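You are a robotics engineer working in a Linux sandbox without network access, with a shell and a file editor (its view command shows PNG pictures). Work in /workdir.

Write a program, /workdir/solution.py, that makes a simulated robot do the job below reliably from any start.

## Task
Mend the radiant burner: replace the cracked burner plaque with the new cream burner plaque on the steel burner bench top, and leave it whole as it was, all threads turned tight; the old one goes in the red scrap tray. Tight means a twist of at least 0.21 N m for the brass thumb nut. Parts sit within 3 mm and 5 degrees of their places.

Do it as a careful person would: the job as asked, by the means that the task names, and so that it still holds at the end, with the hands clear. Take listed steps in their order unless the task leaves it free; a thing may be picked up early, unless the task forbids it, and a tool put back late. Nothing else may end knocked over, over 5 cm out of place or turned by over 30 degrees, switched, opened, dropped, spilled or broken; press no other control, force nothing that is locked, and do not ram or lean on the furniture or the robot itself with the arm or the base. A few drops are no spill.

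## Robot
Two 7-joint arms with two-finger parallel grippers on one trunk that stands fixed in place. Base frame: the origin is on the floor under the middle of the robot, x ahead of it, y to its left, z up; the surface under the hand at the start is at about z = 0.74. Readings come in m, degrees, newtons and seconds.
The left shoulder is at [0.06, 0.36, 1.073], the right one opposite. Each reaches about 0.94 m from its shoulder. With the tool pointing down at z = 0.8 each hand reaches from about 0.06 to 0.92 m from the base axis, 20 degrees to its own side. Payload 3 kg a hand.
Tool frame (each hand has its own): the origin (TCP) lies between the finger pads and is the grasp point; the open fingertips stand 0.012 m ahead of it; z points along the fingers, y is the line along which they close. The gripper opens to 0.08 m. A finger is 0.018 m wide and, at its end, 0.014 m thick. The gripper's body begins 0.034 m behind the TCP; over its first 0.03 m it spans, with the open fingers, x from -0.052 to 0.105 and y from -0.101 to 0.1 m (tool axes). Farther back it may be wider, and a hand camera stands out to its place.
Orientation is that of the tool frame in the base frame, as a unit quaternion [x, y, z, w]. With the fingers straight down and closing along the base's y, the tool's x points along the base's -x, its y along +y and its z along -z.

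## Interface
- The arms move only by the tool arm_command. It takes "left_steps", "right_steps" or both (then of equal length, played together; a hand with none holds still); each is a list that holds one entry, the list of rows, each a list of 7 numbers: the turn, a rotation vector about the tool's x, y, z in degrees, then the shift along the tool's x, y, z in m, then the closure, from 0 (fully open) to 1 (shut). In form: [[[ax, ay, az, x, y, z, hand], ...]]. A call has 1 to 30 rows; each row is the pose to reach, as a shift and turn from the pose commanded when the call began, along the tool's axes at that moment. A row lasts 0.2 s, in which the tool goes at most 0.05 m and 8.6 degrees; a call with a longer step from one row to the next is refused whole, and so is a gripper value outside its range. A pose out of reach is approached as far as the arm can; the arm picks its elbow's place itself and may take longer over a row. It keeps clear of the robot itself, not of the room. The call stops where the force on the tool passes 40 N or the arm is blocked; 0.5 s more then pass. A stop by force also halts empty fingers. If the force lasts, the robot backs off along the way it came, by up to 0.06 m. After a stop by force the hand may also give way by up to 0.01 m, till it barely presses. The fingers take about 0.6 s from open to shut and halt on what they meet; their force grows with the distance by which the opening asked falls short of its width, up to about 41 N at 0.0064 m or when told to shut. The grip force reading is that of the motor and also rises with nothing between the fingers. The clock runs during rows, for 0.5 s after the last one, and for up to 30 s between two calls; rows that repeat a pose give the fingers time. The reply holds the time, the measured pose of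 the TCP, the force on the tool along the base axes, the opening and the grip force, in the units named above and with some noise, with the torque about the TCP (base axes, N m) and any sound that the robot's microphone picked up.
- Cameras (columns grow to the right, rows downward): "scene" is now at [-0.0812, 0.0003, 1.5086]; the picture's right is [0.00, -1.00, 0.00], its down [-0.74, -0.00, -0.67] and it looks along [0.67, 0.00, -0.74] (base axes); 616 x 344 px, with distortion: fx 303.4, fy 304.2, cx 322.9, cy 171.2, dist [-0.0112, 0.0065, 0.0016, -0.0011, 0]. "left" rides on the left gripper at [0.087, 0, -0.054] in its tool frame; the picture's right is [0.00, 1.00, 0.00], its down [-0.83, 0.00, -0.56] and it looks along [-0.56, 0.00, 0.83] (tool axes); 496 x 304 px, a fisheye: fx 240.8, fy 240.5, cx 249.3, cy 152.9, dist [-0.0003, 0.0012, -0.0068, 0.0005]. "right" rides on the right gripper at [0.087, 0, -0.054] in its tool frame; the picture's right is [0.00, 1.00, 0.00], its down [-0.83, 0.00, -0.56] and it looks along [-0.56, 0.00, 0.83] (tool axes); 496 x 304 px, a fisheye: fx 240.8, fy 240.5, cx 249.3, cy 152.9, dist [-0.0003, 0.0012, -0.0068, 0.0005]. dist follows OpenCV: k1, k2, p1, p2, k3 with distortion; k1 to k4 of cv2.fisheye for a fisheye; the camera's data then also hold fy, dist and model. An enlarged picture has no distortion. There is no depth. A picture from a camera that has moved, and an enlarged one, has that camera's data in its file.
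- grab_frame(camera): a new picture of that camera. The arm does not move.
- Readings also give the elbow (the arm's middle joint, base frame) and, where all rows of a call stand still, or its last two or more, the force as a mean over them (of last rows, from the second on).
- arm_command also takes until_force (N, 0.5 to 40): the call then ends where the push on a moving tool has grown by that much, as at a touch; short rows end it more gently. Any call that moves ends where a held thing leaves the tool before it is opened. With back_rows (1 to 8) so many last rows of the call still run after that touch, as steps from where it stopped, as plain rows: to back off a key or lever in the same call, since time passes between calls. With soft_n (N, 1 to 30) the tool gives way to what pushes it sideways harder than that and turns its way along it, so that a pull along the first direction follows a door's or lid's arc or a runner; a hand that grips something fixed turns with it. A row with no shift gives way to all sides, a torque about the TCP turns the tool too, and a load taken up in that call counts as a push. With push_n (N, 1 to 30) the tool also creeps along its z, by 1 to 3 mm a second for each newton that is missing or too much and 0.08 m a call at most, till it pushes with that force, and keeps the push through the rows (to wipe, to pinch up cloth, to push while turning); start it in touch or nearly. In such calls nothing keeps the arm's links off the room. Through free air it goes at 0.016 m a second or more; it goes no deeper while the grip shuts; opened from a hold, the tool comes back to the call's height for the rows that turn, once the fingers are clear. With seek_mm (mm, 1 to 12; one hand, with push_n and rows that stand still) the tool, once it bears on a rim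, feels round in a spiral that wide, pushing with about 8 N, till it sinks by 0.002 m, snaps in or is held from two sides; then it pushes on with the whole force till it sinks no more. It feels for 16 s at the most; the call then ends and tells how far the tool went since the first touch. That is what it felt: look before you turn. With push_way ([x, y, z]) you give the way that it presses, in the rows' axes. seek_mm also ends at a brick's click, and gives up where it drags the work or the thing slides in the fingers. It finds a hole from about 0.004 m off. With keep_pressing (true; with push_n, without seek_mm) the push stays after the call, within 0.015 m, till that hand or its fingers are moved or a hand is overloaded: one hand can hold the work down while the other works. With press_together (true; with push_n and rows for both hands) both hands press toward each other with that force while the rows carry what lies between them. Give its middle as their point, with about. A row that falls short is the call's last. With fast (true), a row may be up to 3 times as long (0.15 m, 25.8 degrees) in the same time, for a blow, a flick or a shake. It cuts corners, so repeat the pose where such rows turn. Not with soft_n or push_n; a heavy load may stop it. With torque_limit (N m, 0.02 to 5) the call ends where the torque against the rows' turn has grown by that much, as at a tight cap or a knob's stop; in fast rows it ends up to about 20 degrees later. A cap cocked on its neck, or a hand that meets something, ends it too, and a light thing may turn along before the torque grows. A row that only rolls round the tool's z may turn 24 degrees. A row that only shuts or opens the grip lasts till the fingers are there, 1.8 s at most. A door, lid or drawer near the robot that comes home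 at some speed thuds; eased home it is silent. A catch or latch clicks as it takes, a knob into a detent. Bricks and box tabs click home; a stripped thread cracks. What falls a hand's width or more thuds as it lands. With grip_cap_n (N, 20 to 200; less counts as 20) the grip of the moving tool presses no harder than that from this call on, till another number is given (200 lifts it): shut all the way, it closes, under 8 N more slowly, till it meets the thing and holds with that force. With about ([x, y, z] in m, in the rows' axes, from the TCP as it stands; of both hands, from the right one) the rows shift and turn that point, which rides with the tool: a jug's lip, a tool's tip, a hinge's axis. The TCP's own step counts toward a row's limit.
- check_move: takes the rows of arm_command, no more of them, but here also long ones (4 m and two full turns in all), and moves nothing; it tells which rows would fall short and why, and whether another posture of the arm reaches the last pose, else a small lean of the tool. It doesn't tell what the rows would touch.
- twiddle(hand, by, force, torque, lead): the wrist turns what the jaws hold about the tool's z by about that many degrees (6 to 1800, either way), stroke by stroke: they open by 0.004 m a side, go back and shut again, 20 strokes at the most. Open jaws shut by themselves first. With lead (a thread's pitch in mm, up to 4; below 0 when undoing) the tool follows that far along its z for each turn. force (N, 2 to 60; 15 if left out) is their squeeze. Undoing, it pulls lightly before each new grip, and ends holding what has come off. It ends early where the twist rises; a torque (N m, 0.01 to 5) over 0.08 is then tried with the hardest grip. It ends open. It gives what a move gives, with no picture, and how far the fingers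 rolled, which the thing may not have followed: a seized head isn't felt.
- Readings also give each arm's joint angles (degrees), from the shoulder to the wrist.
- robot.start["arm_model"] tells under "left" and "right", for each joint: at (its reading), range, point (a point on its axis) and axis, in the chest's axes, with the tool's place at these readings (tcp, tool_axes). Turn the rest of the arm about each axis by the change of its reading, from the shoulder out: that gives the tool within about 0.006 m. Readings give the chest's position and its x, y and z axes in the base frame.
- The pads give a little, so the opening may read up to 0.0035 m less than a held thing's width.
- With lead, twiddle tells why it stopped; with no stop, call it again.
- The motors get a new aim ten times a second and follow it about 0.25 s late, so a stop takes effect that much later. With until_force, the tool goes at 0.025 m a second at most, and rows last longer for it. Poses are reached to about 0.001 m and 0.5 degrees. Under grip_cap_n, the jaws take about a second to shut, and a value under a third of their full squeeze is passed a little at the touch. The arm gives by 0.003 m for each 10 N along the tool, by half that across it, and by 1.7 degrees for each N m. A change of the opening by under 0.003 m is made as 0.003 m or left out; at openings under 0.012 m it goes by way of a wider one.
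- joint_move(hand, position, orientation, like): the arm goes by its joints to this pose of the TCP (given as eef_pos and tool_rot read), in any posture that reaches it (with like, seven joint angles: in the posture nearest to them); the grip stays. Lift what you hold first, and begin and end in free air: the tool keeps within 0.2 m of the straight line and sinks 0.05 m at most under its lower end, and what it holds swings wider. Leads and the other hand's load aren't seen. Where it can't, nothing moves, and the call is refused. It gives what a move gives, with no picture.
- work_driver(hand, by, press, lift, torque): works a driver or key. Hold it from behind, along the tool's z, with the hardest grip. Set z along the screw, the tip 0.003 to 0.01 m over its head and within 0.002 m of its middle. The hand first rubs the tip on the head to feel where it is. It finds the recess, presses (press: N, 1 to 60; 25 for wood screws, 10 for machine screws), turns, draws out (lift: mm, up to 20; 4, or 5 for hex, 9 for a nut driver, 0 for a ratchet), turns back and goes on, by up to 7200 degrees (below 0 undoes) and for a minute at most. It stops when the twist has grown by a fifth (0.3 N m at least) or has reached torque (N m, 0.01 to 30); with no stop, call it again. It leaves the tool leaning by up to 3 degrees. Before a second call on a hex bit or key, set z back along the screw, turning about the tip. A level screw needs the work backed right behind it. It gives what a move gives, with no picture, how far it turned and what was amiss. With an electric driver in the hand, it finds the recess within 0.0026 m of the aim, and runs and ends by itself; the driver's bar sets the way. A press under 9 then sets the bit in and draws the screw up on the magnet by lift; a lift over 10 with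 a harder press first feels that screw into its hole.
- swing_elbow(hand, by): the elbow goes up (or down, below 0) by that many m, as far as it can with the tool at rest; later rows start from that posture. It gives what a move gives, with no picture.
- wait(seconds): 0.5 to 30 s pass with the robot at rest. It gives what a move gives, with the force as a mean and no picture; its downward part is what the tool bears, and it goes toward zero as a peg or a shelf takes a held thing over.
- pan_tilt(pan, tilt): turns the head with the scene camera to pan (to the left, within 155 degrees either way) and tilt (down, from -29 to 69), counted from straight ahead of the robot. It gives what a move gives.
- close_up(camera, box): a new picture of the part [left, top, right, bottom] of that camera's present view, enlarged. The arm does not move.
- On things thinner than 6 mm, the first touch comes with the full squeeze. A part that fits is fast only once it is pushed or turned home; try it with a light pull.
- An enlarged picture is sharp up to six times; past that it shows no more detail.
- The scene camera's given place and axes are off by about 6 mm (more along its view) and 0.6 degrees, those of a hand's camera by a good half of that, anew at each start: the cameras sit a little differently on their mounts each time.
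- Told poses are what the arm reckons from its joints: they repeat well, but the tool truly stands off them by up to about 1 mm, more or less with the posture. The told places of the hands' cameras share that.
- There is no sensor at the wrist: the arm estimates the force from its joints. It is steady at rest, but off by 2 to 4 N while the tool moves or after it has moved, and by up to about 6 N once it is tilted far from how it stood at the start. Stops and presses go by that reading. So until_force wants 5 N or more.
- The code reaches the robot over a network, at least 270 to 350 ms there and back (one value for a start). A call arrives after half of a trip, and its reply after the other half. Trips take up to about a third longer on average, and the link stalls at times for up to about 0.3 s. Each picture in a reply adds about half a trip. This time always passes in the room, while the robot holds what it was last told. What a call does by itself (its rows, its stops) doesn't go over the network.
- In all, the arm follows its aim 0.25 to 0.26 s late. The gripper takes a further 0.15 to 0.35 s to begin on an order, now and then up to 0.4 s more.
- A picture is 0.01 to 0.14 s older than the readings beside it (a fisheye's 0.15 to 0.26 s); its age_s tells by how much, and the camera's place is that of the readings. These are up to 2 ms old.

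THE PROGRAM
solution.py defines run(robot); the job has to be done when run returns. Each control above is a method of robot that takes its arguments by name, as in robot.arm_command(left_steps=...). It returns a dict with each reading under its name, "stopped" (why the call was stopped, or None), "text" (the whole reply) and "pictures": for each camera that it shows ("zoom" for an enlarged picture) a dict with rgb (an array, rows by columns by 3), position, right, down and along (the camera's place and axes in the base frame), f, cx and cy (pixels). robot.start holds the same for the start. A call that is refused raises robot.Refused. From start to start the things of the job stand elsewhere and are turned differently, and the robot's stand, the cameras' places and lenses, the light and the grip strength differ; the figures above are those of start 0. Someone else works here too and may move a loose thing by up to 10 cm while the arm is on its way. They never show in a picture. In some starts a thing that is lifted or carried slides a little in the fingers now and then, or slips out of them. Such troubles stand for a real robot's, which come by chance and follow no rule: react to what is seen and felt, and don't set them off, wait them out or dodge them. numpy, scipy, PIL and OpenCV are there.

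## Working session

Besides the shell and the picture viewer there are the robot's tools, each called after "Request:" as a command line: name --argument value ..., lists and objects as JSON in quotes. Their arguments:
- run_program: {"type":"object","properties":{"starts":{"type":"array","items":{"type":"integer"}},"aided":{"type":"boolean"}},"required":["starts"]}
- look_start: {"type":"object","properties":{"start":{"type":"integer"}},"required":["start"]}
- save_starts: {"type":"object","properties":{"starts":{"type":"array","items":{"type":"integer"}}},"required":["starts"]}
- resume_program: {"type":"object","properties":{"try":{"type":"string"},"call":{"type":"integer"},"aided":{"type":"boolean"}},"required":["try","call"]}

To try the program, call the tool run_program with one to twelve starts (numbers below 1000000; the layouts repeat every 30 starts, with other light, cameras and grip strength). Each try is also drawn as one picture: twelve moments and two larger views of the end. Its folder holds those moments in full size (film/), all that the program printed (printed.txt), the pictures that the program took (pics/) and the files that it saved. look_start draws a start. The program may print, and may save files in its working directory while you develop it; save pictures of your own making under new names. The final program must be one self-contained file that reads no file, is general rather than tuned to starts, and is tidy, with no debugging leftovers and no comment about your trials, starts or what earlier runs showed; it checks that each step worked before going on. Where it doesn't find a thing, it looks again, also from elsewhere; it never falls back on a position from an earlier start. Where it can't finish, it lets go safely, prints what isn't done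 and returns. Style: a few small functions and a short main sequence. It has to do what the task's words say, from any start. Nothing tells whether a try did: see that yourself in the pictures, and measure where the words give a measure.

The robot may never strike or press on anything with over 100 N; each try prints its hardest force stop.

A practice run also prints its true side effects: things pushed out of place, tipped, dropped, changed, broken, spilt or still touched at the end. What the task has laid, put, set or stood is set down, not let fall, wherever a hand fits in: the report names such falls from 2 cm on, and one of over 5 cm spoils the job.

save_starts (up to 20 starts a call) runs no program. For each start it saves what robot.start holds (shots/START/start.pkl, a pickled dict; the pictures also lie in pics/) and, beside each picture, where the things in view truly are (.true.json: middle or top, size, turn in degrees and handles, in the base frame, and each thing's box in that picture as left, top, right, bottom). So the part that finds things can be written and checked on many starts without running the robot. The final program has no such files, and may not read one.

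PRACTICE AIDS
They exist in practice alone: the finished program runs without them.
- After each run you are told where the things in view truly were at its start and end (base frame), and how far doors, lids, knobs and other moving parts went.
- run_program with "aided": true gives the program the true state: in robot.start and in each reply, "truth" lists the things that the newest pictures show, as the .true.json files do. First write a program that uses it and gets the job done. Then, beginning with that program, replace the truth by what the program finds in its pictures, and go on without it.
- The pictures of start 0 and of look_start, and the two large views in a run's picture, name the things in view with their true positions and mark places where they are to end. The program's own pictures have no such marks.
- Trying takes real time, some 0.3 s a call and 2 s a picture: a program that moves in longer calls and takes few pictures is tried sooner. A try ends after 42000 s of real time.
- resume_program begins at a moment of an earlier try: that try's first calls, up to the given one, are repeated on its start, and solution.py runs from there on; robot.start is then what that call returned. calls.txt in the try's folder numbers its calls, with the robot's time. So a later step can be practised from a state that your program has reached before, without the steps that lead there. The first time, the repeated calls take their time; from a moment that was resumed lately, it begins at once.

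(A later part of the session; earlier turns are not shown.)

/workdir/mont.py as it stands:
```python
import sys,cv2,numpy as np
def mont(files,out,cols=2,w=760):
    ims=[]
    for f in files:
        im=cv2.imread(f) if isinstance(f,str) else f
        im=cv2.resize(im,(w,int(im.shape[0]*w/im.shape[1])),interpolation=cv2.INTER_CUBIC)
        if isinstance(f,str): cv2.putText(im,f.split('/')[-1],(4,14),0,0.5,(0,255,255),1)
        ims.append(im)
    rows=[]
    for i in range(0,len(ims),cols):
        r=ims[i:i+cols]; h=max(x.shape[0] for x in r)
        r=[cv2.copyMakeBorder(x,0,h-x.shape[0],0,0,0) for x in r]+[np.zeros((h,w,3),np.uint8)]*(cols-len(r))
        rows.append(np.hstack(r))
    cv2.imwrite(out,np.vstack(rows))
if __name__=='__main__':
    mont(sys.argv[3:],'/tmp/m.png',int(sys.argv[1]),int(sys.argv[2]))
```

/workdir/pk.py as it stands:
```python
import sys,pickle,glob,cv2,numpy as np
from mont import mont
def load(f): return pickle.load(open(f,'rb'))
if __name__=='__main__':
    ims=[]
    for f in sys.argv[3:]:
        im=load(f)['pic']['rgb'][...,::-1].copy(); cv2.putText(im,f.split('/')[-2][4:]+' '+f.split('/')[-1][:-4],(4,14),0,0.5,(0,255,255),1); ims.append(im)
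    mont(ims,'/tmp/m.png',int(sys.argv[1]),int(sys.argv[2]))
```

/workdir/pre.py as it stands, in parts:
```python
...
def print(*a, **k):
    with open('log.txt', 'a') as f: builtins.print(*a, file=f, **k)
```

Request:
run_program --starts '[0,15,10]' --aided true

```text
start 0: the program ran to its end; ended at 178 s after 95 calls; force stops 1, the hardest at 40 N; side effects: none; picture: runs/017_start0/film.png
truly, at the start (base frame, m): cream burner plaque middle [0.725, 0.234, 0.789], turned -90.0 degrees; cream burner plaque middle [0.725, 0.14, 0.789], turned -90.0 degrees; cream burner plaque middle [0.559, -0.143, 0.749], turned 106.0 degrees; plaque clamp frame middle [0.725, 0.14, 0.813], turned -90.0 degrees; brass thumb nut middle [0.725, 0.302, 0.811], turned -90.0 degrees; brass thumb nut middle [0.725, -0.022, 0.811], turned -90.0 degrees; cracked burner plaque middle [0.725, 0.046, 0.789], turned -90.0 degrees; red scrap tray top [0.522, 0.165, 0.744], turned 45.0 degrees; red scrap tray middle [0.522, 0.165, 0.756], turned 45.0 degrees; radiant burner body middle [0.725, 0.176, 0.778], turned -90.0 degrees
truly, at the end (base frame, m): cream burner plaque middle [0.725, 0.234, 0.789], turned -90.0 degrees; cream burner plaque middle [0.725, 0.14, 0.789], turned -90.0 degrees; cream burner plaque middle [0.559, -0.143, 0.749], turned 106.0 degrees; plaque clamp frame middle [0.725, 0.14, 0.813], turned -90.0 degrees; brass thumb nut middle [0.726, 0.302, 0.811], turned -91.0 degrees; brass thumb nut middle [0.725, -0.022, 0.811], turned -90.0 degrees; cracked burner plaque middle [0.725, 0.046, 0.789], turned -90.0 degrees; red scrap tray top [0.522, 0.165, 0.744], turned 45.0 degrees; red scrap tray middle [0.522, 0.165,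 0.756], turned 45.0 degrees; radiant burner body middle [0.725, 0.176, 0.778], turned -90.0 degrees

start 15: the program ran to its end; ended at 202 s after 86 calls; force stops 0; side effects: none; picture: runs/017_start15/film.png
truly, at the start (base frame, m): cream burner plaque middle [0.725, 0.134, 0.789], turned -90.0 degrees; cream burner plaque middle [0.725, 0.04, 0.789], turned -90.0 degrees; cream burner plaque middle [0.546, -0.274, 0.749], turned 1.0 degrees; plaque clamp frame middle [0.725, 0.04, 0.813], turned -90.0 degrees; brass thumb nut middle [0.725, 0.202, 0.811], turned -90.0 degrees; brass thumb nut middle [0.725, -0.122, 0.811], turned -90.0 degrees; cracked burner plaque middle [0.725, -0.054, 0.789], turned -90.0 degrees; red scrap tray top [0.808, -0.296, 0.744], turned -70.0 degrees; radiant burner body middle [0.725, 0.076, 0.778], turned -90.0 degrees; red scrap tray middle [0.808, -0.296, 0.756], turned -70.0 degrees; leaflet middle [0.915, 0.138, 0.873], turned -95.0 degrees
truly, at the end (base frame, m): cream burner plaque middle [0.725, 0.134, 0.789], turned -90.0 degrees; cream burner plaque middle [0.725, 0.04, 0.789], turned -90.0 degrees; cream burner plaque middle [0.546, -0.274, 0.749], turned 1.0 degrees; plaque clamp frame middle [0.725, 0.04, 0.814], turned -90.0 degrees; brass thumb nut middle [0.725, 0.202, 0.811], turned -90.0 degrees; brass thumb nut middle [0.48, 0.0, 0.749], turned -27.0 degrees; cracked burner plaque middle [0.725, -0.054, 0.789], turned -90.0 degrees; red scrap tray top [0.808, -0.296, 0.744], turned -70.0 degrees

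start 10: the program ran to its end; ended at 56 s after 28 calls; force stops 0; side effects: none; picture: runs/017_start10/film.png
truly, at the start (base frame, m): cream burner plaque middle [0.675, 0.084, 0.789], turned -90.0 degrees; cream burner plaque middle [0.675, -0.01, 0.789], turned -90.0 degrees; cream burner plaque middle [0.437, -0.296, 0.749], turned -154.0 degrees; plaque clamp frame middle [0.675, -0.01, 0.813], turned -90.0 degrees; brass thumb nut middle [0.675, 0.152, 0.811], turned -90.0 degrees; brass thumb nut middle [0.675, -0.172, 0.811], turned -90.0 degrees; cracked burner plaque middle [0.675, -0.104, 0.789], turned -90.0 degrees; red scrap tray top [0.779, -0.332, 0.744], turned -81.0 degrees; radiant burner body middle [0.675, 0.026, 0.778], turned -90.0 degrees; red scrap tray middle [0.779, -0.332, 0.756], turned -81.0 degrees; leaflet middle [0.853, -0.01, 0.873], turned -84.0 degrees
truly, at the end (base frame, m): cream burner plaque middle [0.675, 0.084, 0.789], turned -90.0 degrees; cream burner plaque middle [0.675, -0.01, 0.789], turned -90.0 degrees; cream burner plaque middle [0.499, 0.0, 0.749], turned -91.0 degrees; plaque clamp frame middle [0.675, -0.01, 0.813], turned -90.0 degrees; brass thumb nut middle [0.675, 0.152, 0.811], turned -90.0 degrees; brass thumb nut middle [0.675, -0.172, 0.811], turned -90.0 degrees; cracked burner plaque middle [0.675, -0.104, 0.789], turned -90.0 degrees; red scrap tray top [0.779, -0.332, 0.744], turned -81.0 degrees
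```

```bash
cd /workdir; head -3 runs/017_start0/log.txt | cut -c1-2500; grep TOUCH runs/017_start0/log.txt; grep -v "^        |" runs/017_start15/log.txt | sed -n 12,200p | cut -c1-330
```

```text
/workdir/runs/017_start0
{'left': {'at': [5.31, -19.86, 7.49, 144.73, 3.11, 54.99, 10.57], 'range': [[-164.0, 164.0], [-99.0, 99.0], [-164.0, 164.0], [6.0, 174.0], [-164.0, 164.0], [-33.0, 179.0], [-209.0, 119.0]], 'point': [[0.06, 0.36, 0.0], [0.06, 0.36, 0.0], [-0.0469, 0.3699, 0.2972], [0.0287, 0.3521, 0.325], [0.3836, 0.2813, 0.1723], [0.3836, 0.2813, 0.1723], [0.4701, 0.2651, 0.0653]], 'axis': [[0.0, 0.0, -1.0], [0.0926, 0.9957, 0.0], [0.3382, -0.0315, -0.9405], [0.2138, 0.9759, 0.0443], [-0.8053, 0.1505, 0.5735], [0.1835, 0.983, -0.0002], [-0.0003, 0.0003, 1.0]], 'slides': [False, False, False, False, False, False, False], 'tcp': [0.4701, 0.2651, -0.0347], 'tool_axes': [[-1.0, 0.0001, -0.0003], [0.0001, 1.0, -0.0003], [0.0003, -0.0003, -1.0]]}, 'right': {'at': [30.54, -2.34, 4.26, 129.9, 0.22, 52.44, 34.73], 'range': [[-164.0, 164.0], [-99.0, 99.0], [-164.0, 164.0], [6.0, 174.0], [-164.0, 164.0], [-33.0, 179.0], [-209.0, 119.0]], 'point': [[0.06, -0.36, 0.0], [0.06, -0.36, 0.0], [0.0489, -0.3666, 0.3157], [0.1166, -0.3195, 0.3191], [0.4081, -0.1175, 0.1504], [0.4081, -0.1175, 0.1504], [0.4805, -0.0674, 0.0433]], 'axis': [[0.0, 0.0, 1.0], [-0.5082, 0.8612, 0.0], [-0.0351, -0.0207, 0.9992], [-0.5708, 0.8211, -0.003], [0.6519, 0.4509, -0.6097], [-0.5688, 0.8225, 0.0], [-0.0001, 0.0, -1.0]], 'slides': [False, False, False, False, False, False, False], 'tcp': [0.4804, -0.0674, -0.0567], 'tool_axes': [[-1.0, 0.001, 0.0001], [0.001, 1.0, 0.0], [-0.0001, 0.0, -1.0]]}}
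   0.9 r go [ 0.4805 -0.0676  1.0162] -0  -> [ 0.4805 -0.0675  1.0162] yaw -0.1 lean [0. 0.] w 0.0801 ff 0 F [0.0, 0.0, -0.1] Tz 0.02 J [30, -2, 4, 130, 0, 52, 35]
TOUCH axis [0, 1, 0] ang 0 g 0.5 h 0.0124 xdown 0.00 [1.0, -0.6, 0.6] [-0.09, 0.14, -0.11]
TOUCH axis [0, 1, 0] ang 30 g 0.5 h 0.0151 xdown 0.50 [0.3, -0.2, 0.3] [0.05, 0.04, -0.01]
TOUCH axis [0, 1, 0] ang 45 g 0.5 h 0.0152 xdown 0.71 [0.7, -0.1, 2.0] [-0.15, -0.07, 0.07]
TOUCH axis [0, 1, 0] ang 55 g 0.5 h 0.0166 xdown 0.82 [0.3, 0.2, -0.8] [-0.05, 0.02, 0.17]
TOUCH axis [0, 1, 0] ang 65 g 0.5 h 0.0279 xdown 0.91 [-0.6, -0.9, 1.0] [0.01, -0.07, 0.07]
TOUCH axis [0, 1, 0] ang 75 g 0.5 h 0.0429 xdown 0.97 [-1.0, -0.2, -1.0] [-0.01, 0.06, 0.14]
TOUCH axis [0, 1, 0] ang -20 g 0.5 h 0.0147 xdown -0.34 [-1.6, 0.3, -0.8] [-0.1, -0.22, -0.08]
TOUCH axis [0, 1, 0] ang -30 g 0.5 h 0.0153 xdown -0.50 [0.9, 2.6, 0.4] [-0.44, 0.2, -0.2]
TOUCH axis [0, 1, 0] ang -40 g 0.5 h 0.0241 xdown -0.64 [-0.9, 0.8, -1.5] [-0.4, -0.01, -0.11]
TOUCH axis [1, 0, 0] ang 15 g 0.6 h 0.0198 xdown 0.00 [-0.9, -0.3, 1.8] [-0.01, -0.03, 0.02]
TOUCH axis [1, 0, 0] ang 30 g 0.6 h 0.0256 xdown 0.00 [-0.6, -0.6, 2.5] [0.07, 0.05, -0.13]
TOUCH axis [1, 0, 0] ang 45 g 0.6 h 0.0409 xdown 0.00 [-1.9, 0.3, 1.0] [0.04, -0.06, 0.08]
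TOUCH axis [1, 0, 0] ang 60 g 0.6 h 0.0654 xdown 0.00 [-0.1, -1.0, 1.3] [0.0, 0.2, -0.08]
TOUCH axis [1, 0, 0] ang 15 g 0.0 h 0.0260 xdown 0.00 [-0.8, -1.7, 0.2] [0.02, 0.01, -0.03]
TOUCH axis [1, 0, 0] ang 30 g 0.0 h 0.0378 xdown 0.00 [0.3, -0.3, 1.1] [-0.11, 0.0, -0.04]
TOUCH axis [1, 0, 0] ang 45 g 0.0 h 0.0472 xdown 0.00 [0.6, -0.4, 1.2] [-0.07, 0.06, -0.04]
TOUCH axis [1, 0, 0] ang 60 g 0.0 h 0.0663 xdown 0.00 [-2.1, -0.4, -0.8] [-0.2, 0.06, 0.19]
TOUCH axis [1, 0, 0] ang 30 g 1.0 h 0.0171 xdown 0.00 [-1.4, -0.2, 0.9] [-0.14, -0.04, -0.01]
TOUCH axis [1, 0, 0] ang 45 g 1.0 h 0.0419 xdown 0.00 [-0.7, -0.5, -0.2] [-0.24, -0.11, -0.03]
   INHAND nutR [0.4 0.2 6.7] dyaw -26.7 tilt 0
  91.1 r go [ 0.48 -0.05  0.9 ] 0  -> [ 0.4796 -0.0508  0.8998] yaw 0.1 lean [-0.   0.2] w 0.0272 ff 39 F [1.1, 0.6, -1.6] Tz 0.07 J [18, 11, 18, 133, -6, 36, 40]
   INHAND nutR [ 0.6 -0.2  6.8] dyaw -27.1 tilt 0
AXES [[-1.  0.  0.]
 [ 0.  0.  1.]
 [ 0.  1. -0.]] [[-0.  1.  0.]
 [ 0.  0. -1.]
 [-1. -0. -0.]]
CHECK [ 0.48  -0.006  0.9  ] {'stopped': None, 'text': 'every row is in reach', 'every row is in reach': ''}
  94.8 r go [ 0.48  -0.006  0.9  ] 0  -> [ 0.4809 -0.0064  0.9009] yaw 0.2 lean [90.3 -0.4] w 0.0272 ff 39 F [-0.4, 1.3, -2.3] Tz 0.16 J [-23, 37, 44, 133, 97, 63, -77]
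   INHAND nutR [0.9 0.1 6.4] dyaw -0.2 tilt 90
  95.8 r go [ 0.48  -0.006  0.9  ] 0  -> [ 0.4796 -0.0051  0.8992] yaw 0.2 lean [90.2  0.6] w 0.0272 ff 39 F [0.3, 0.7, -1.6] Tz 0.40 J [-23, 37, 44, 133, 97, 63, -76]
   INHAND nutR [ 0.6 -0.2  6.1] dyaw -0.2 tilt 90
 100.7 l go [0.48 0.08 0.9 ] -90  -> [0.4729 0.1369 0.9132] yaw -78.4 lean [-78.1  -0.3] w 0.0480 ff 0 F [1.0, -0.3, -0.8] Tz -0.24 J [27, 15, -21, 144, 93, 82, -146]
 102.1 l go [0.48 0.08 0.9 ] -90  -> [0.4802 0.0805 0.899 ] yaw -89.8 lean [-90.   -0.4] w 0.0480 ff 0 F [0.6, -0.2, -0.6] Tz -0.08 J [28, 26, -17, 138, 104, 94, -162]
CHECK [0.48  0.003 0.9  ] {'stopped': None, 'text': 'every row is in reach', 'every row is in reach': ''}
 107.5 l go [0.48  0.003 0.9  ] -90 {'until_force': 8} -> [0.4795 0.0027 0.9001] yaw -90.3 lean [-90.1   0.6] w 0.0480 ff 0 F [-0.4, -0.3, -0.4] Tz 0.00 J [32, 27, -11, 134, 112, 88, -160]
 110.3 l grip  -> [0.4796 0.0032 0.9003] yaw -90.2 lean [-90.    0.4] w 0.0272 ff 38 F [1.7, -0.3, -0.3] Tz 0.00 J [32, 27, -11, 134, 112, 88, -160]
 111.9 r grip  -> [ 0.4792 -0.0053  0.8996] yaw 0.2 lean [90.1  0.6] w 0.0482 ff 0 F [0.4, 1.4, -2.2] Tz 0.23 J [-23, 37, 44, 133, 97, 63, -76]
 113.9 r go [ 0.48 -0.08  0.9 ] 0  -> [ 0.4801 -0.0791  0.9003] yaw -0.2 lean [89.6  0. ] w 0.0482 ff 0 F [-0.3, 1.3, -2.2] Tz 0.29 J [-30, 32, 41, 138, 90, 69, -74]
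 117.1 r go [ 0.45 -0.25  0.95] 0  -> [ 0.4491 -0.2508  0.9498] yaw -0.5 lean [ 0.1 -0.2] w 0.0482 ff 0 F [0.5, 1.5, -1.2] Tz 0.09 J [-37, -22, 55, 153, 27, 43, -3]
 119.0 r go [ 0.4491 -0.2508  0.9498] -0  -> [ 0.4493 -0.2505  0.9497] yaw -0.3 lean [ 0.2 -0.2] w 0.0482 ff 0 F [0.6, 1.4, -0.9] Tz 0.09 J [-37, -22, 55, 153, 27, 43, -4]
 121.2 r go [ 0.42 -0.52  1.  ] 0  -> [ 0.4205 -0.5209  1.0015] yaw -0.1 lean [0.1 0.1] w 0.0482 ff 0 F [-0.5, 0.3, -1.3] Tz 0.11 J [-52, -24, 28, 152, 14, 50, -35]
 126.1 l go [0.48 0.   0.88] 0  -> [4.799e-01 6.000e-04 8.834e-01] yaw -11.7 lean [-11.9  -0.1] w 0.0272 ff 39 F [-0.3, 1.8, -0.1] Tz 0.11 J [66, 17, -26, 130, 34, 30, 2]
   INHAND nutR [ 1.8 -0.7  1.5] dyaw -62.3 tilt 169
 127.5 l go [0.48 0.   0.88] 0  -> [ 0.4801 -0.      0.8797] yaw -0.5 lean [0.2 0.2] w 0.0272 ff 39 F [-1.3, 0.4, -0.3] Tz -0.06 J [74, 21, -34, 126, 19, 38, 27]
   INHAND nutR [ 2.1 -0.   1.7] dyaw -62.5 tilt 179
 129.0 l go [0.48 0.   0.78] 0  -> [ 4.804e-01 -2.000e-04  7.790e-01] yaw 0.0 lean [0.1 0.2] w 0.0272 ff 38 F [-1.0, -0.7, -0.5] Tz 0.02 J [68, 34, -25, 123, 30, 28, 20]
   INHAND nutR [ 2.4 -0.8  1. ] dyaw -63.0 tilt 179
 132.7 l go [0.48  0.    0.745] 0 {'until_force': 6} -> [ 4.796e-01 -6.000e-04  7.527e-01] yaw 0.0 lean [-0.2 -0.1] w 0.0272 ff 39 F [0.1, 0.6, 0.6] Tz 0.03 J [66, 38, -22, 122, 33, 25, 18]
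   INHAND nutR [ 2.6 -0.4  1.7] dyaw -63.0 tilt 179
 134.4 l grip  -> [ 4.796e-01 -6.000e-04  7.527e-01] yaw 0.0 lean [-0.2 -0.1] w 0.0482 ff 0 F [-0.1, 0.2, -0.3] Tz 0.03 J [66, 38, -22, 122, 33, 25, 18]
 136.4 l go [0.48 0.   0.82] 0  -> [ 0.48   -0.001   0.8197] yaw 0.0 lean [-0.2 -0.1] w 0.0482 ff 0 F [-1.3, -0.3, -0.9] Tz 0.00 J [70, 29, -28, 125, 26, 31, 23]
(array([ 0.477, -0.001,  0.751]), -63.0, 179)
 138.9 l go [ 0.477  -0.001   0.7535] 0  -> [4.771e-01 1.000e-04 7.538e-01] yaw 0.1 lean [0. 0.] w 0.0482 ff 0 F [-1.6, -0.2, -1.3] Tz 0.04 J [65, 37, -22, 123, 31, 25, 19]
 140.0 l go [ 0.477  -0.001   0.7535] 0  -> [ 0.477  -0.0011  0.7536] yaw 0.0 lean [0. 0.] w 0.0482 ff 0 F [-1.4, -0.1, -1.5] Tz -0.10 J [65, 37, -22, 123, 31, 25, 19]
 141.7 l grip  -> [ 0.4771 -0.0011  0.7536] yaw 0.1 lean [0. 0.] w 0.0270 ff 39 F [-1.5, -0.1, -1.3] Tz -0.09 J [65, 37, -22, 123, 31, 25, 19]
 143.3 l go [ 0.477 -0.001  0.88 ] 0  -> [ 0.4769 -0.0011  0.8803] yaw 0.1 lean [0.1 0.1] w 0.0270 ff 39 F [-0.5, 0.3, -0.6] Tz -0.12 J [75, 21, -34, 126, 19, 38, 28]
   INHAND nutR [-0.1  0.1  4.3] dyaw -63.1 tilt 180
AXES [[-0.71 -0.71  0.  ]
 [-0.    0.    1.  ]
 [-0.71  0.71 -0.  ]] [[-0.71 -0.71  0.  ]
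 [-0.    0.   -1.  ]
 [ 0.71 -0.71 -0.  ]]
CHECK [0.48  0.006 0.9  ] {'stopped': None, 'text': 'every row is in reach', 'every row is in reach': ''}
 148.0 l go [0.48  0.006 0.9  ] 45  -> [0.4804 0.0065 0.8999] yaw 44.9 lean [-90.   -0.1] w 0.0270 ff 39 F [-0.6, -0.5, -1.8] Tz 0.09 J [35, 27, -14, 135, 113, 89, -25]
   INHAND nutR [-0.3  0.9  4.5] dyaw -44.9 tilt 90
 149.0 l go [0.48  0.006 0.9  ] 45  -> [0.4796 0.0056 0.8997] yaw 45.4 lean [-89.9  -0.1] w 0.0270 ff 39 F [-0.8, -0.5, -1.7] Tz 0.18 J [35, 27, -14, 135, 113, 88, -25]
   INHAND nutR [-0.1  0.9  4.6] dyaw -45.4 tilt 91
 153.3 r go [ 0.48 -0.08  0.9 ] 45  -> [ 0.4802 -0.0802  0.8981] yaw 45.3 lean [89.6  0.3] w 0.0482 ff 0 F [0.5, 0.3, -1.4] Tz 0.43 J [-22, 29, 33, 137, 92, 73, -119]
CHECK [ 0.48  -0.003  0.9  ] {'stopped': None, 'text': 'every row is in reach', 'every row is in reach': ''}
 158.8 r go [ 0.48  -0.003  0.9  ] 45 {'until_force': 8} -> [ 0.4813 -0.0028  0.8994] yaw 44.9 lean [89.9  0.1] w 0.0482 ff 0 F [0.4, 0.3, -1.7] Tz 0.37 J [-15, 33, 37, 133, 100, 67, -120]
 161.9 r grip  -> [ 0.4805 -0.0027  0.9002] yaw 44.7 lean [90.4 -0.4] w 0.0272 ff 39 F [-1.6, 0.7, 0.7] Tz 0.37 J [-16, 33, 37, 133, 101, 67, -121]
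 163.6 l grip  -> [0.4798 0.0054 0.8996] yaw 45.4 lean [-89.9  -0.2] w 0.0482 ff 0 F [-0.1, -1.5, 0.0] Tz 0.11 J [35, 27, -14, 135, 113, 88, -25]
 164.9 l go [0.48 0.08 0.9 ] 45  -> [0.4799 0.0801 0.9005] yaw 45.1 lean [-90.2   0.1] w 0.0482 ff 0 F [0.5, 0.8, 1.0] Tz -0.14 J [31, 26, -20, 138, 104, 95, -26]
 169.1 l go [0.45 0.25 0.95] 0  -> [0.451  0.2506 0.9503] yaw 0.0 lean [ 0.1 -0.2] w 0.0482 ff 0 F [0.2, 0.2, -1.1] Tz 0.11 J [26, -13, -11, 153, -4, 40, 19]
 170.2 l go [0.451  0.2506 0.9503] 0  -> [0.4504 0.2497 0.95  ] yaw -0.1 lean [-0.  -0.2] w 0.0482 ff 0 F [-0.1, 0.2, -0.8] Tz -0.02 J [26, -13, -11, 154, -4, 40, 19]
 172.4 l go [0.42 0.52 1.  ] 0  -> [0.4196 0.5204 1.0007] yaw -0.3 lean [0.  0.2] w 0.0482 ff 0 F [-0.8, 0.4, 0.5] Tz -0.12 J [8, -25, -32, 152, -17, 51, -11]
 176.6 r go [0.48 0.   0.88] 0  -> [ 4.795e-01 -3.000e-04  8.799e-01] yaw 0.1 lean [-0.2  0.2] w 0.0272 ff 39 F [-0.7, -0.6, -0.6] Tz 0.09 J [38, 18, 2, 127, -1, 36, 41]
   INHAND nutR [1.5 0.3 3.9] dyaw -27.1 tilt 0
 178.1 r go [0.48 0.   0.78] 0  -> [4.806e-01 1.000e-04 7.803e-01] yaw 0.1 lean [ 0.3 -0.1] w 0.0272 ff 39 F [-0.2, -1.0, 0.1] Tz 0.01 J [38, 31, 2, 125, -2, 24, 42]
   INHAND nutR [ 1.6 -0.1  4.3] dyaw -27.1 tilt 1
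 181.7 r go [0.48  0.    0.745] 0 {'until_force': 6} -> [4.800e-01 5.000e-04 7.528e-01] yaw 0.1 lean [-0.3 -0. ] w 0.0272 ff 39 F [-1.5, -1.5, 1.5] Tz 0.18 J [39, 35, 1, 124, -2, 22, 42]
   INHAND nutR [ 2.  -0.5  3.8] dyaw -27.1 tilt 0
 183.4 r grip  -> [4.800e-01 5.000e-04 7.528e-01] yaw 0.1 lean [-0.3 -0. ] w 0.0482 ff 0 F [-1.1, -1.3, 1.3] Tz 0.18 J [39, 35, 1, 124, -2, 22, 42]
 184.7 r go [0.48 0.   0.82] 0  -> [ 4.795e-01 -7.000e-04  8.199e-01] yaw 0.1 lean [0.2 0. ] w 0.0482 ff 0 F [0.3, 0.2, -1.8] Tz 0.18 J [38, 25, 2, 126, -2, 28, 42]
(array([0.478, 0.   , 0.749]), -27.0, 0)
 186.5 r go [0.478  0.     0.7535] 0  -> [4.778e-01 2.000e-04 7.537e-01] yaw 0.1 lean [0.1 0.1] w 0.0482 ff 0 F [-0.1, -0.4, 0.2] Tz 0.14 J [39, 34, 2, 124, -2, 22, 42]
 188.1 r grip  -> [4.780e-01 1.000e-04 7.536e-01] yaw 0.1 lean [0.1 0.1] w 0.0272 ff 39 F [0.0, -0.5, -0.2] Tz 0.12 J [39, 34, 2, 124, -2, 22, 42]
 189.8 r go [0.478 0.    0.88 ] 0  -> [ 4.774e-01 -4.000e-04  8.794e-01] yaw 0.1 lean [-0.3 -0.1] w 0.0272 ff 39 F [-0.2, 0.3, -2.1] Tz 0.09 J [38, 17, 2, 127, -2, 36, 42]
   INHAND nutR [-0.6 -0.6  4.4] dyaw -27.1 tilt 0
 191.3 r go [0.48 0.   0.78] 0  -> [4.807e-01 7.000e-04 7.803e-01] yaw -0.3 lean [ 0.1 -0. ] w 0.0272 ff 39 F [-0.3, -1.2, -0.5] Tz 0.04 J [38, 31, 2, 125, -2, 24, 42]
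   INHAND nutR [-0.3 -0.7  4.3] dyaw -26.7 tilt 0
 194.3 r go [0.48  0.    0.745] -0 {'until_force': 6} -> [4.799e-01 7.000e-04 7.536e-01] yaw -0.3 lean [ 0.1 -0. ] w 0.0272 ff 39 F [-0.1, -0.5, 0.5] Tz 0.13 J [39, 34, 2, 124, -2, 22, 43]
   INHAND nutR [-0.1 -0.7  4.6] dyaw -26.7 tilt 0
 195.9 r grip  -> [4.799e-01 7.000e-04 7.536e-01] yaw -0.3 lean [ 0.1 -0. ] w 0.0482 ff 0 F [-0.1, -0.6, 0.8] Tz 0.13 J [39, 34, 2, 124, -2, 22, 43]
   INHAND nutR [-0.1 -0.7  4.6] dyaw -26.7 tilt 0
 197.7 r go [4.799e-01 7.000e-04 8.800e-01] -0  -> [4.795e-01 4.000e-04 8.799e-01] yaw -0.3 lean [ 0.1 -0. ] w 0.0482 ff 0 F [-0.9, -0.1, -0.6] Tz 0.09 J [38, 17, 3, 127, -1, 36, 42]
   INHAND nutR [ -0.5  -0.7 130.9] dyaw -26.7 tilt 0
 201.4 r go [ 0.42 -0.52  1.  ] 0  -> [ 0.4212 -0.5204  1.0015] yaw 0.3 lean [ 0.  -0.2] w 0.0482 ff 0 F [0.1, 0.3, -1.7] Tz 0.08 J [5, -24, -29, 152, -15, 50, -13]
   INHAND nutR [-60.9 520.  252.7] dyaw -27.3 tilt 0
```

```bash
cd /workdir; python3 pk.py 4 470 runs/017_start0/*hand.pkl runs/017_start10/*under.pkl runs/017_start15/*over.pkl runs/017_start15/*nut_bench.pkl; grep "^        |" runs/017_start15/log.txt | sort | uniq -c | cut -c1-250
```

```text
      2         | stopped in row 11 (right hand): the force on the tool changed by as much as was asked; the commanded pose now lies on the row's line, as far along as the tool got
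      1         | stopped in row 12 (left hand): the force on the tool changed by as much as was asked; the commanded pose now lies on the row's line, as far along as the tool got
```

View /tmp/m.png

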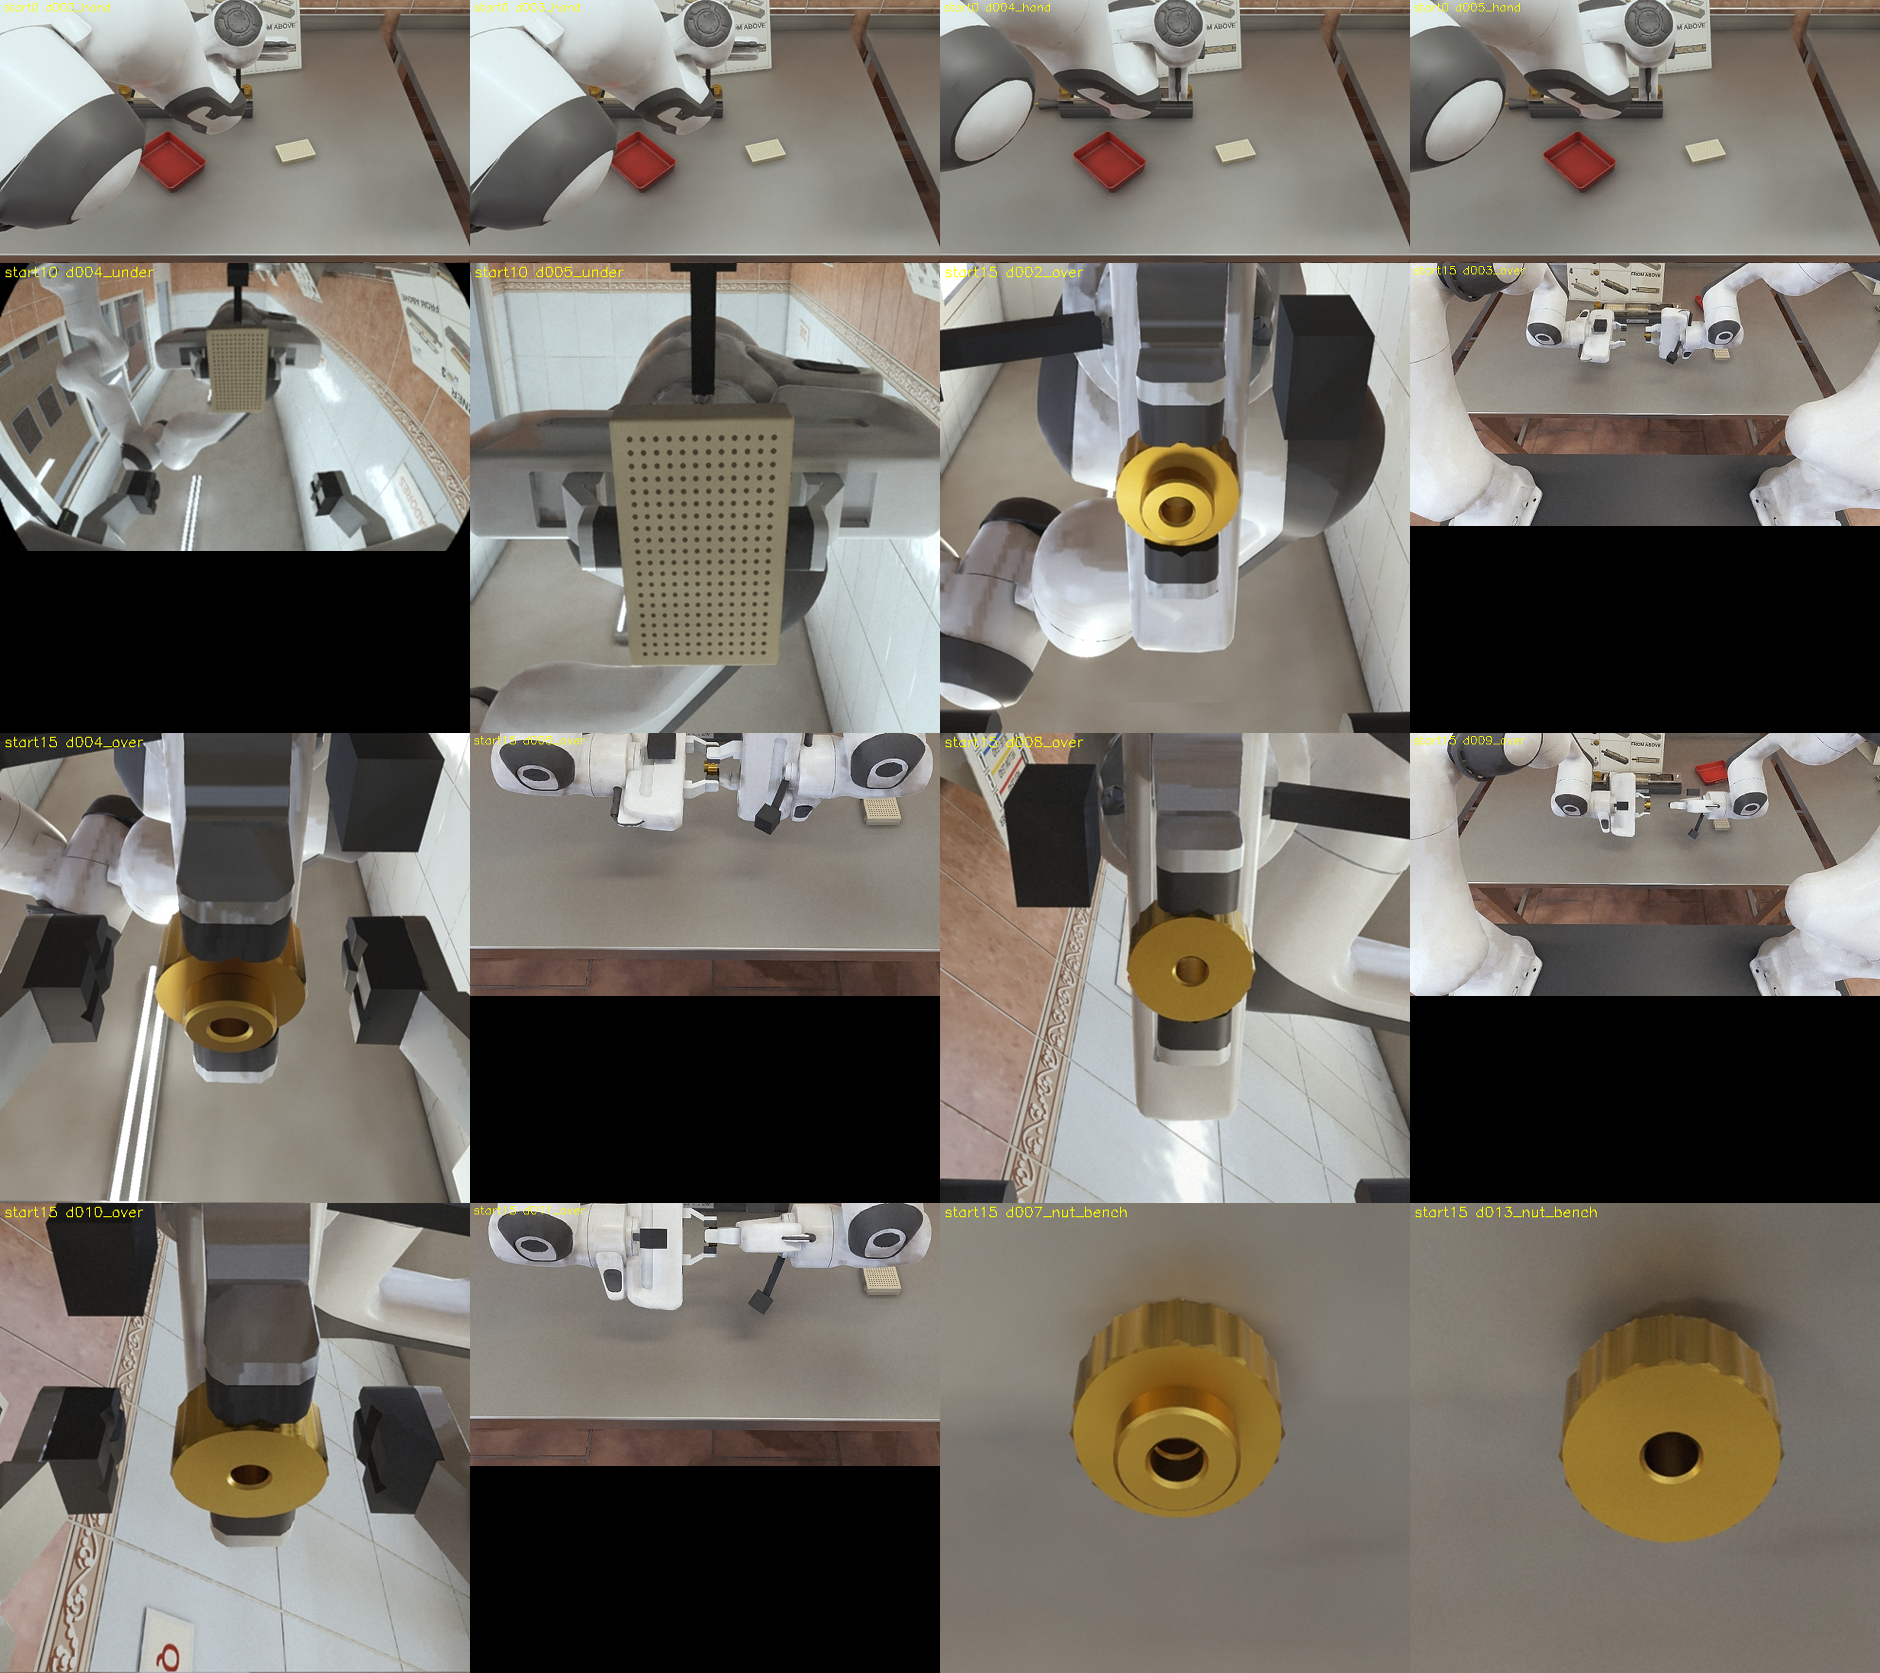

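```bash
cd /workdir; cat > see0.py <<'EOF'
import numpy as np, cv2, glob, pickle
from scipy.spatial.transform import Rotation as Rot
def load(f): return pickle.load(open(f,'rb'))
def proj(pic,P):
    v=(np.atleast_2d(P)-pic['position'])@np.column_stack([pic['right'],pic['down'],pic['along']])
    return v[:,:2]/v[:,2:]*pic['f']+[pic['cx'],pic['cy']]
EOF
python3 - <<'EOF'
from see0 import *
d=load('runs/016_start35/d005_nutR_cal.pkl'); print({k:v for k,v in d['pic'].items() if k!='rgb'},d['p'],d['q']); print(d['truth'][:3])
d=load('runs/016_start35/d002_scenez.pkl'); print({k:v for k,v in d['pic'].items() if k!='rgb'},d['pic']['rgb'].shape)
EOF
python3 pk.py 3 620 runs/016_start*/d002_scenez.pkl
```

```text
{'position': array([ 0.6714, -0.0448,  0.954 ]), 'right': array([-8.357e-01, -5.491e-01, -7.000e-04]), 'down': array([-0.4559,  0.6932,  0.5582]), 'along': array([-0.306 ,  0.4669, -0.8297]), 'f': 1277.4, 'cx': 246.7, 'cy': 277.9, 'age_s': 0.197} [0.6245 0.0281 0.9004] [ 0.8799868  -0.47499288  0.00199997  0.00099999]
[{'name': 'cream burner plaque', 'centre': [0.625, 0.284, 0.789], 'size': [0.088, 0.054, 0.018], 'yaw': -90.0, 'tilt': 0, 'foot_top_z': [0.78, 0.798]}, {'name': 'cream burner plaque', 'centre': [0.625, 0.19, 0.789], 'size': [0.088, 0.054, 0.018], 'yaw': -90.0, 'tilt': 0, 'foot_top_z': [0.78, 0.798]}, {'name': 'cream burner plaque', 'centre': [0.492, 0.004, 0.749], 'size': [0.088, 0.054, 0.018], 'yaw': -48.0, 'tilt': 0, 'foot_top_z': [0.74, 0.758]}]
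{'position': array([-8.2200e-02, -1.0000e-04,  1.5071e+00]), 'right': array([-3.e-04, -1.e+00,  0.e+00]), 'down': array([-7.547e-01,  3.000e-04, -6.561e-01]), 'along': array([ 6.561e-01, -2.000e-04, -7.547e-01]), 'f': 466.5, 'cx': 329.3, 'cy': 175.7, 'age_s': 0.03} (346, 616, 3)
```

View /tmp/m.png

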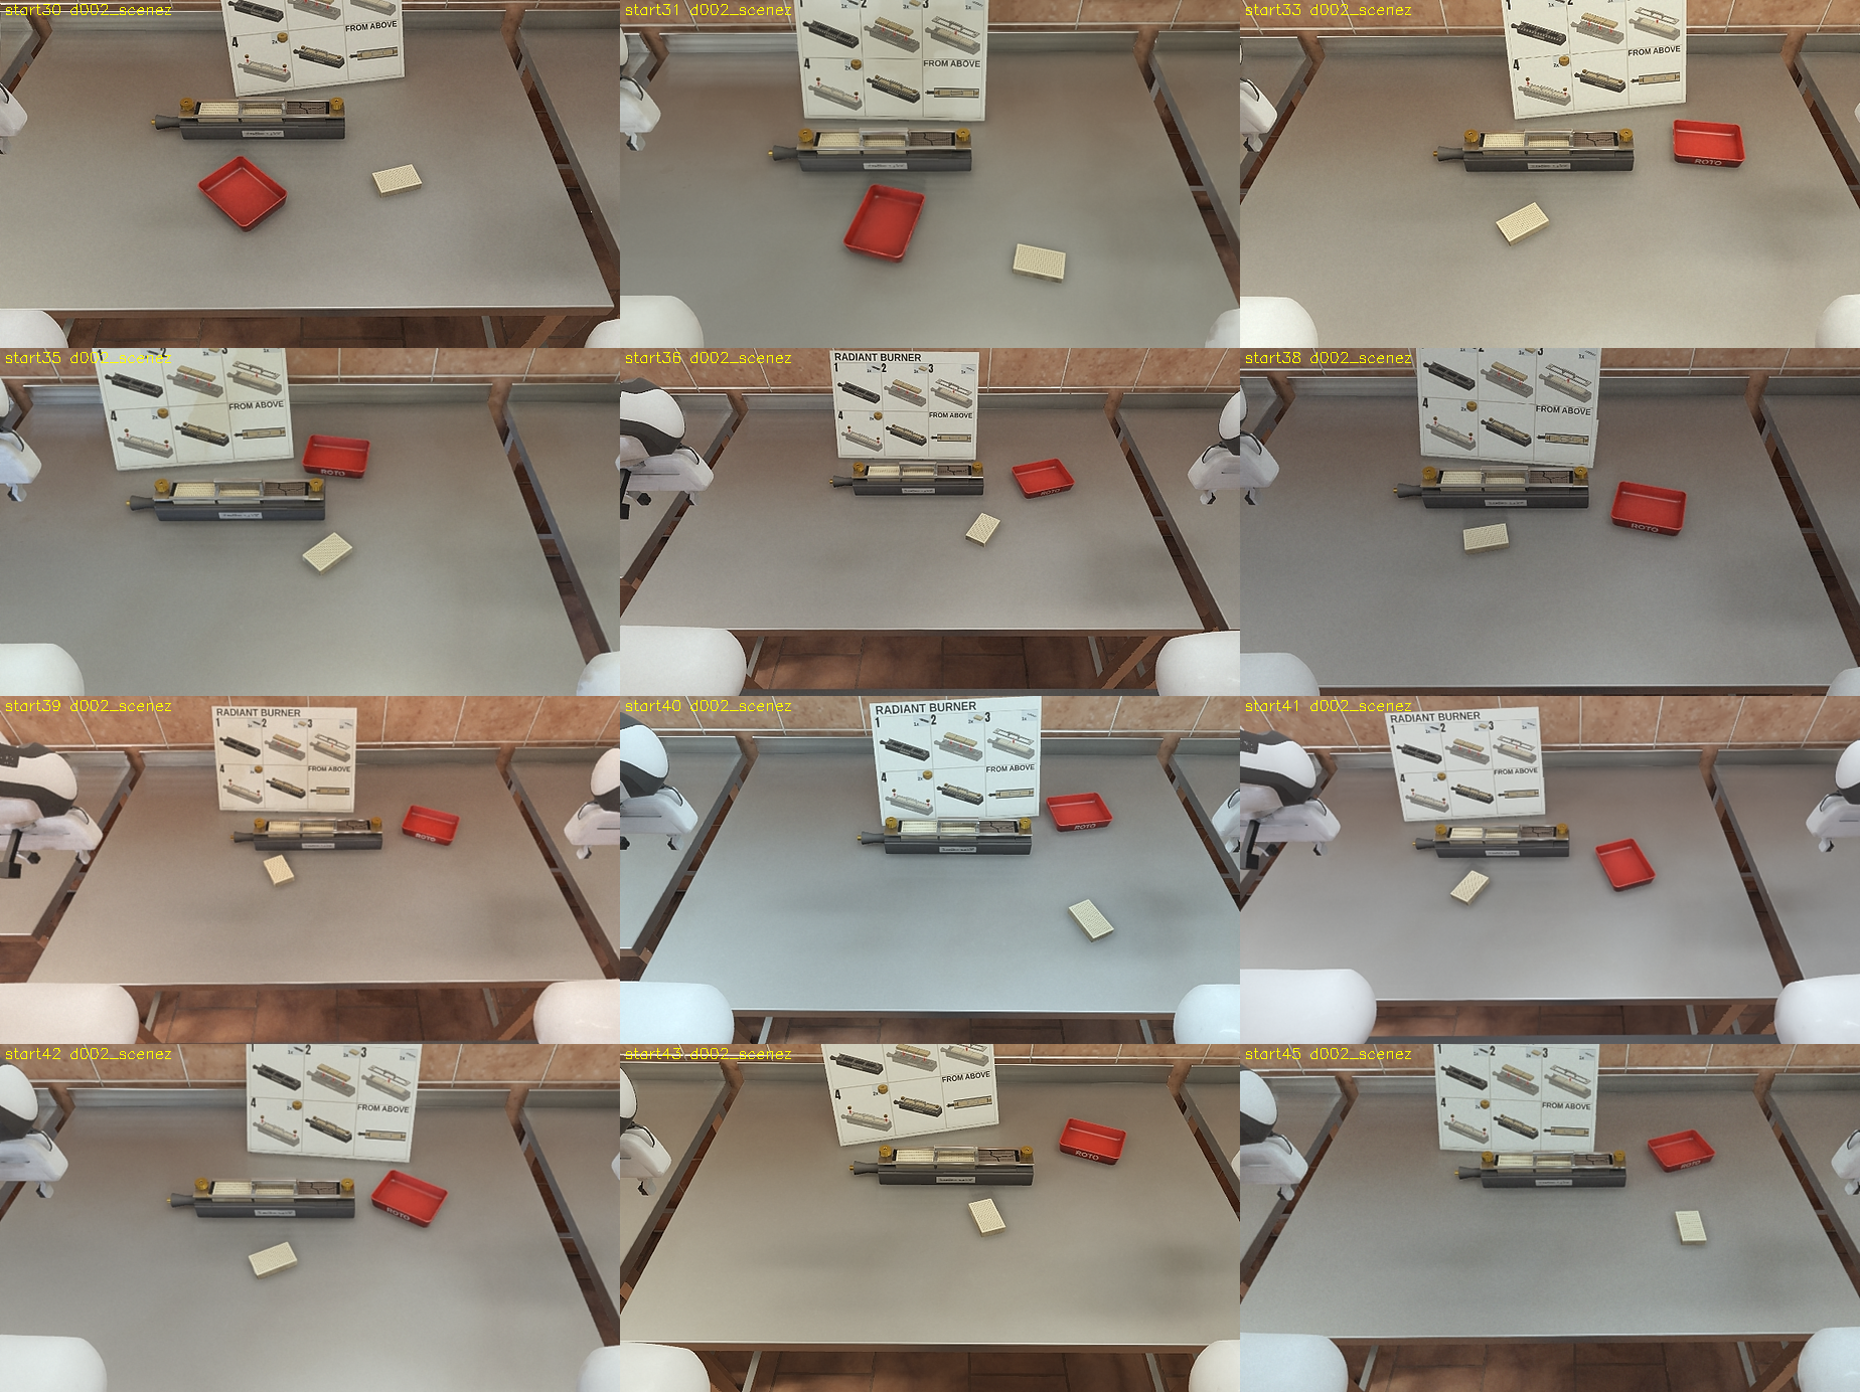

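```bash
cd /workdir; cat > col.py <<'EOF'
from see0 import *
import collections
S=collections.defaultdict(list)
def feat(c): return np.array([c.mean(), c[0]-c[1], c[1]-c[2]])
for run in sorted(glob.glob('runs/016_*')):
    ref={}
    d=load(run+'/d002_scenez.pkl'); L=np.log(d['pic']['rgb']+10.); ref['scene']=np.median(L[100:300,100:500].reshape(-1,3),0)
    for side,tag in (('right','tray'),('left','frame_bench0')):
        L=np.log(load(sorted(glob.glob(run+f'/d0??_{tag}.pkl'))[0])['pic']['rgb']+10.); ref[side]=np.median(L[10:200,60:440].reshape(-1,3),0)
    print(run[-2:],{k:feat(v).round(2).tolist() for k,v in ref.items()})
    for f in sorted(glob.glob(run+'/*.pkl')):
        d=load(f); pic=d['pic']
        if 'dist' in pic: continue
        L=cv2.GaussianBlur(np.log(pic['rgb']+10.),(0,0),1.5)-ref[d['side']]
        cam='scene' if d['side']=='scene' else 'hand'
        if cam=='scene' and 'd002' not in f: continue
        for t in d['truth']:
            if 'centre' not in t or t['tilt']>3: continue
            k=t['name']; c=np.array(t['centre']); R=Rot.from_euler('z',t['yaw'],degrees=True)
            tag=f[-14:]
            if 'cream' in k and c[2]<0.76: pts=[[x,y,0.009] for x in(-.02,0,.02) for y in(-.01,.01)]; k='new'
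            elif 'cracked' in k and cam=='hand' and ('_old.' in f or 'old_held' in f): pts=[[x,y,0.009] for x in(-.02,0,.02) for y in(-.01,.01)]; k='old'
            elif 'nut' in k and (cam=='hand' and 'nut' in f and 'held' not in f): pts=[[.008*np.cos(a),.008*np.sin(a),0.009] for a in range(6)]; k='nut'
            else: continue
            px=proj(pic,R.apply(pts)+c).round().astype(int)
            h,w=L.shape[:2]
            if (px<20).any() or (px[:,0]>=w-20).any() or (px[:,1]>=h-20).any(): continue
            if cam=='hand' and np.linalg.norm(c[:2]-d['p'][:2])>0.03: continue
            S[cam,k].append(feat(np.median(L[px[:,1],px[:,0]],0)))
        if cam=='hand' and ('_new.' in f or 'frame_end' in f or 'nutR_bench' in f or 'nutL_bench' in f):
            for px in ((30,30),(30,460),(200,20),(200,470)):
                if px[0]<L.shape[0] and px[1]<L.shape[1]: S[cam,'bench'].append(feat(L[px]))
        if '_old.' in f: S[cam,'body'].append(feat(np.median(L[30:60,130:180].reshape(-1,3),0)))
for k,v in S.items():
    v=np.array(v); print(k,len(v)); 
    for i,n in enumerate('Lab'): print('   ',n,np.percentile(v[:,i],[0,2,10,50,90,98,100]).round(2))
EOF
python3 col.py
```

```text
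30 {'scene': [4.97, 0.05, 0.08], 'right': [4.92, 0.04, 0.08], 'left': [5.12, -0.01, 0.05]}
31 {'scene': [4.91, 0.04, 0.1], 'right': [4.78, 0.09, 0.08], 'left': [4.9, 0.03, 0.06]}
33 {'scene': [5.06, 0.06, 0.11], 'right': [4.8, 0.2, 0.11], 'left': [5.1, 0.05, 0.09]}
35 {'scene': [4.98, 0.02, 0.06], 'right': [4.76, 0.11, 0.1], 'left': [4.84, 0.04, 0.08]}
36 {'scene': [4.95, 0.04, 0.07], 'right': [4.88, 0.13, 0.08], 'left': [4.88, 0.07, 0.08]}
38 {'scene': [4.87, 0.02, 0.03], 'right': [4.81, 0.12, 0.06], 'left': [5.07, 0.02, 0.05]}
39 {'scene': [5.03, 0.11, 0.1], 'right': [4.82, 0.14, 0.12], 'left': [5.16, 0.04, 0.08]}
40 {'scene': [5.13, -0.07, 0.0], 'right': [5.01, 0.14, 0.06], 'left': [5.06, -0.03, 0.01]}
41 {'scene': [5.06, 0.02, 0.01], 'right': [4.9, 0.03, 0.04], 'left': [5.16, 0.01, 0.02]}
42 {'scene': [5.03, 0.03, 0.05], 'right': [5.01, 0.06, 0.07], 'left': [5.03, 0.04, 0.06]}Traceback (most recent call last):
  File "/workdir/col.py", line 9, in <module>
    L=np.log(load(sorted(glob.glob(run+f'/d0??_{tag}.pkl'))[0])['pic']['rgb']+10.); ref[side]=np.median(L[10:200,60:440].reshape(-1,3),0)
                  ~~~~~~~~~~~~~~~~~~~~~~~~~~~~~~~~~~~~~~~~~^^^
IndexError: list index out of range
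```

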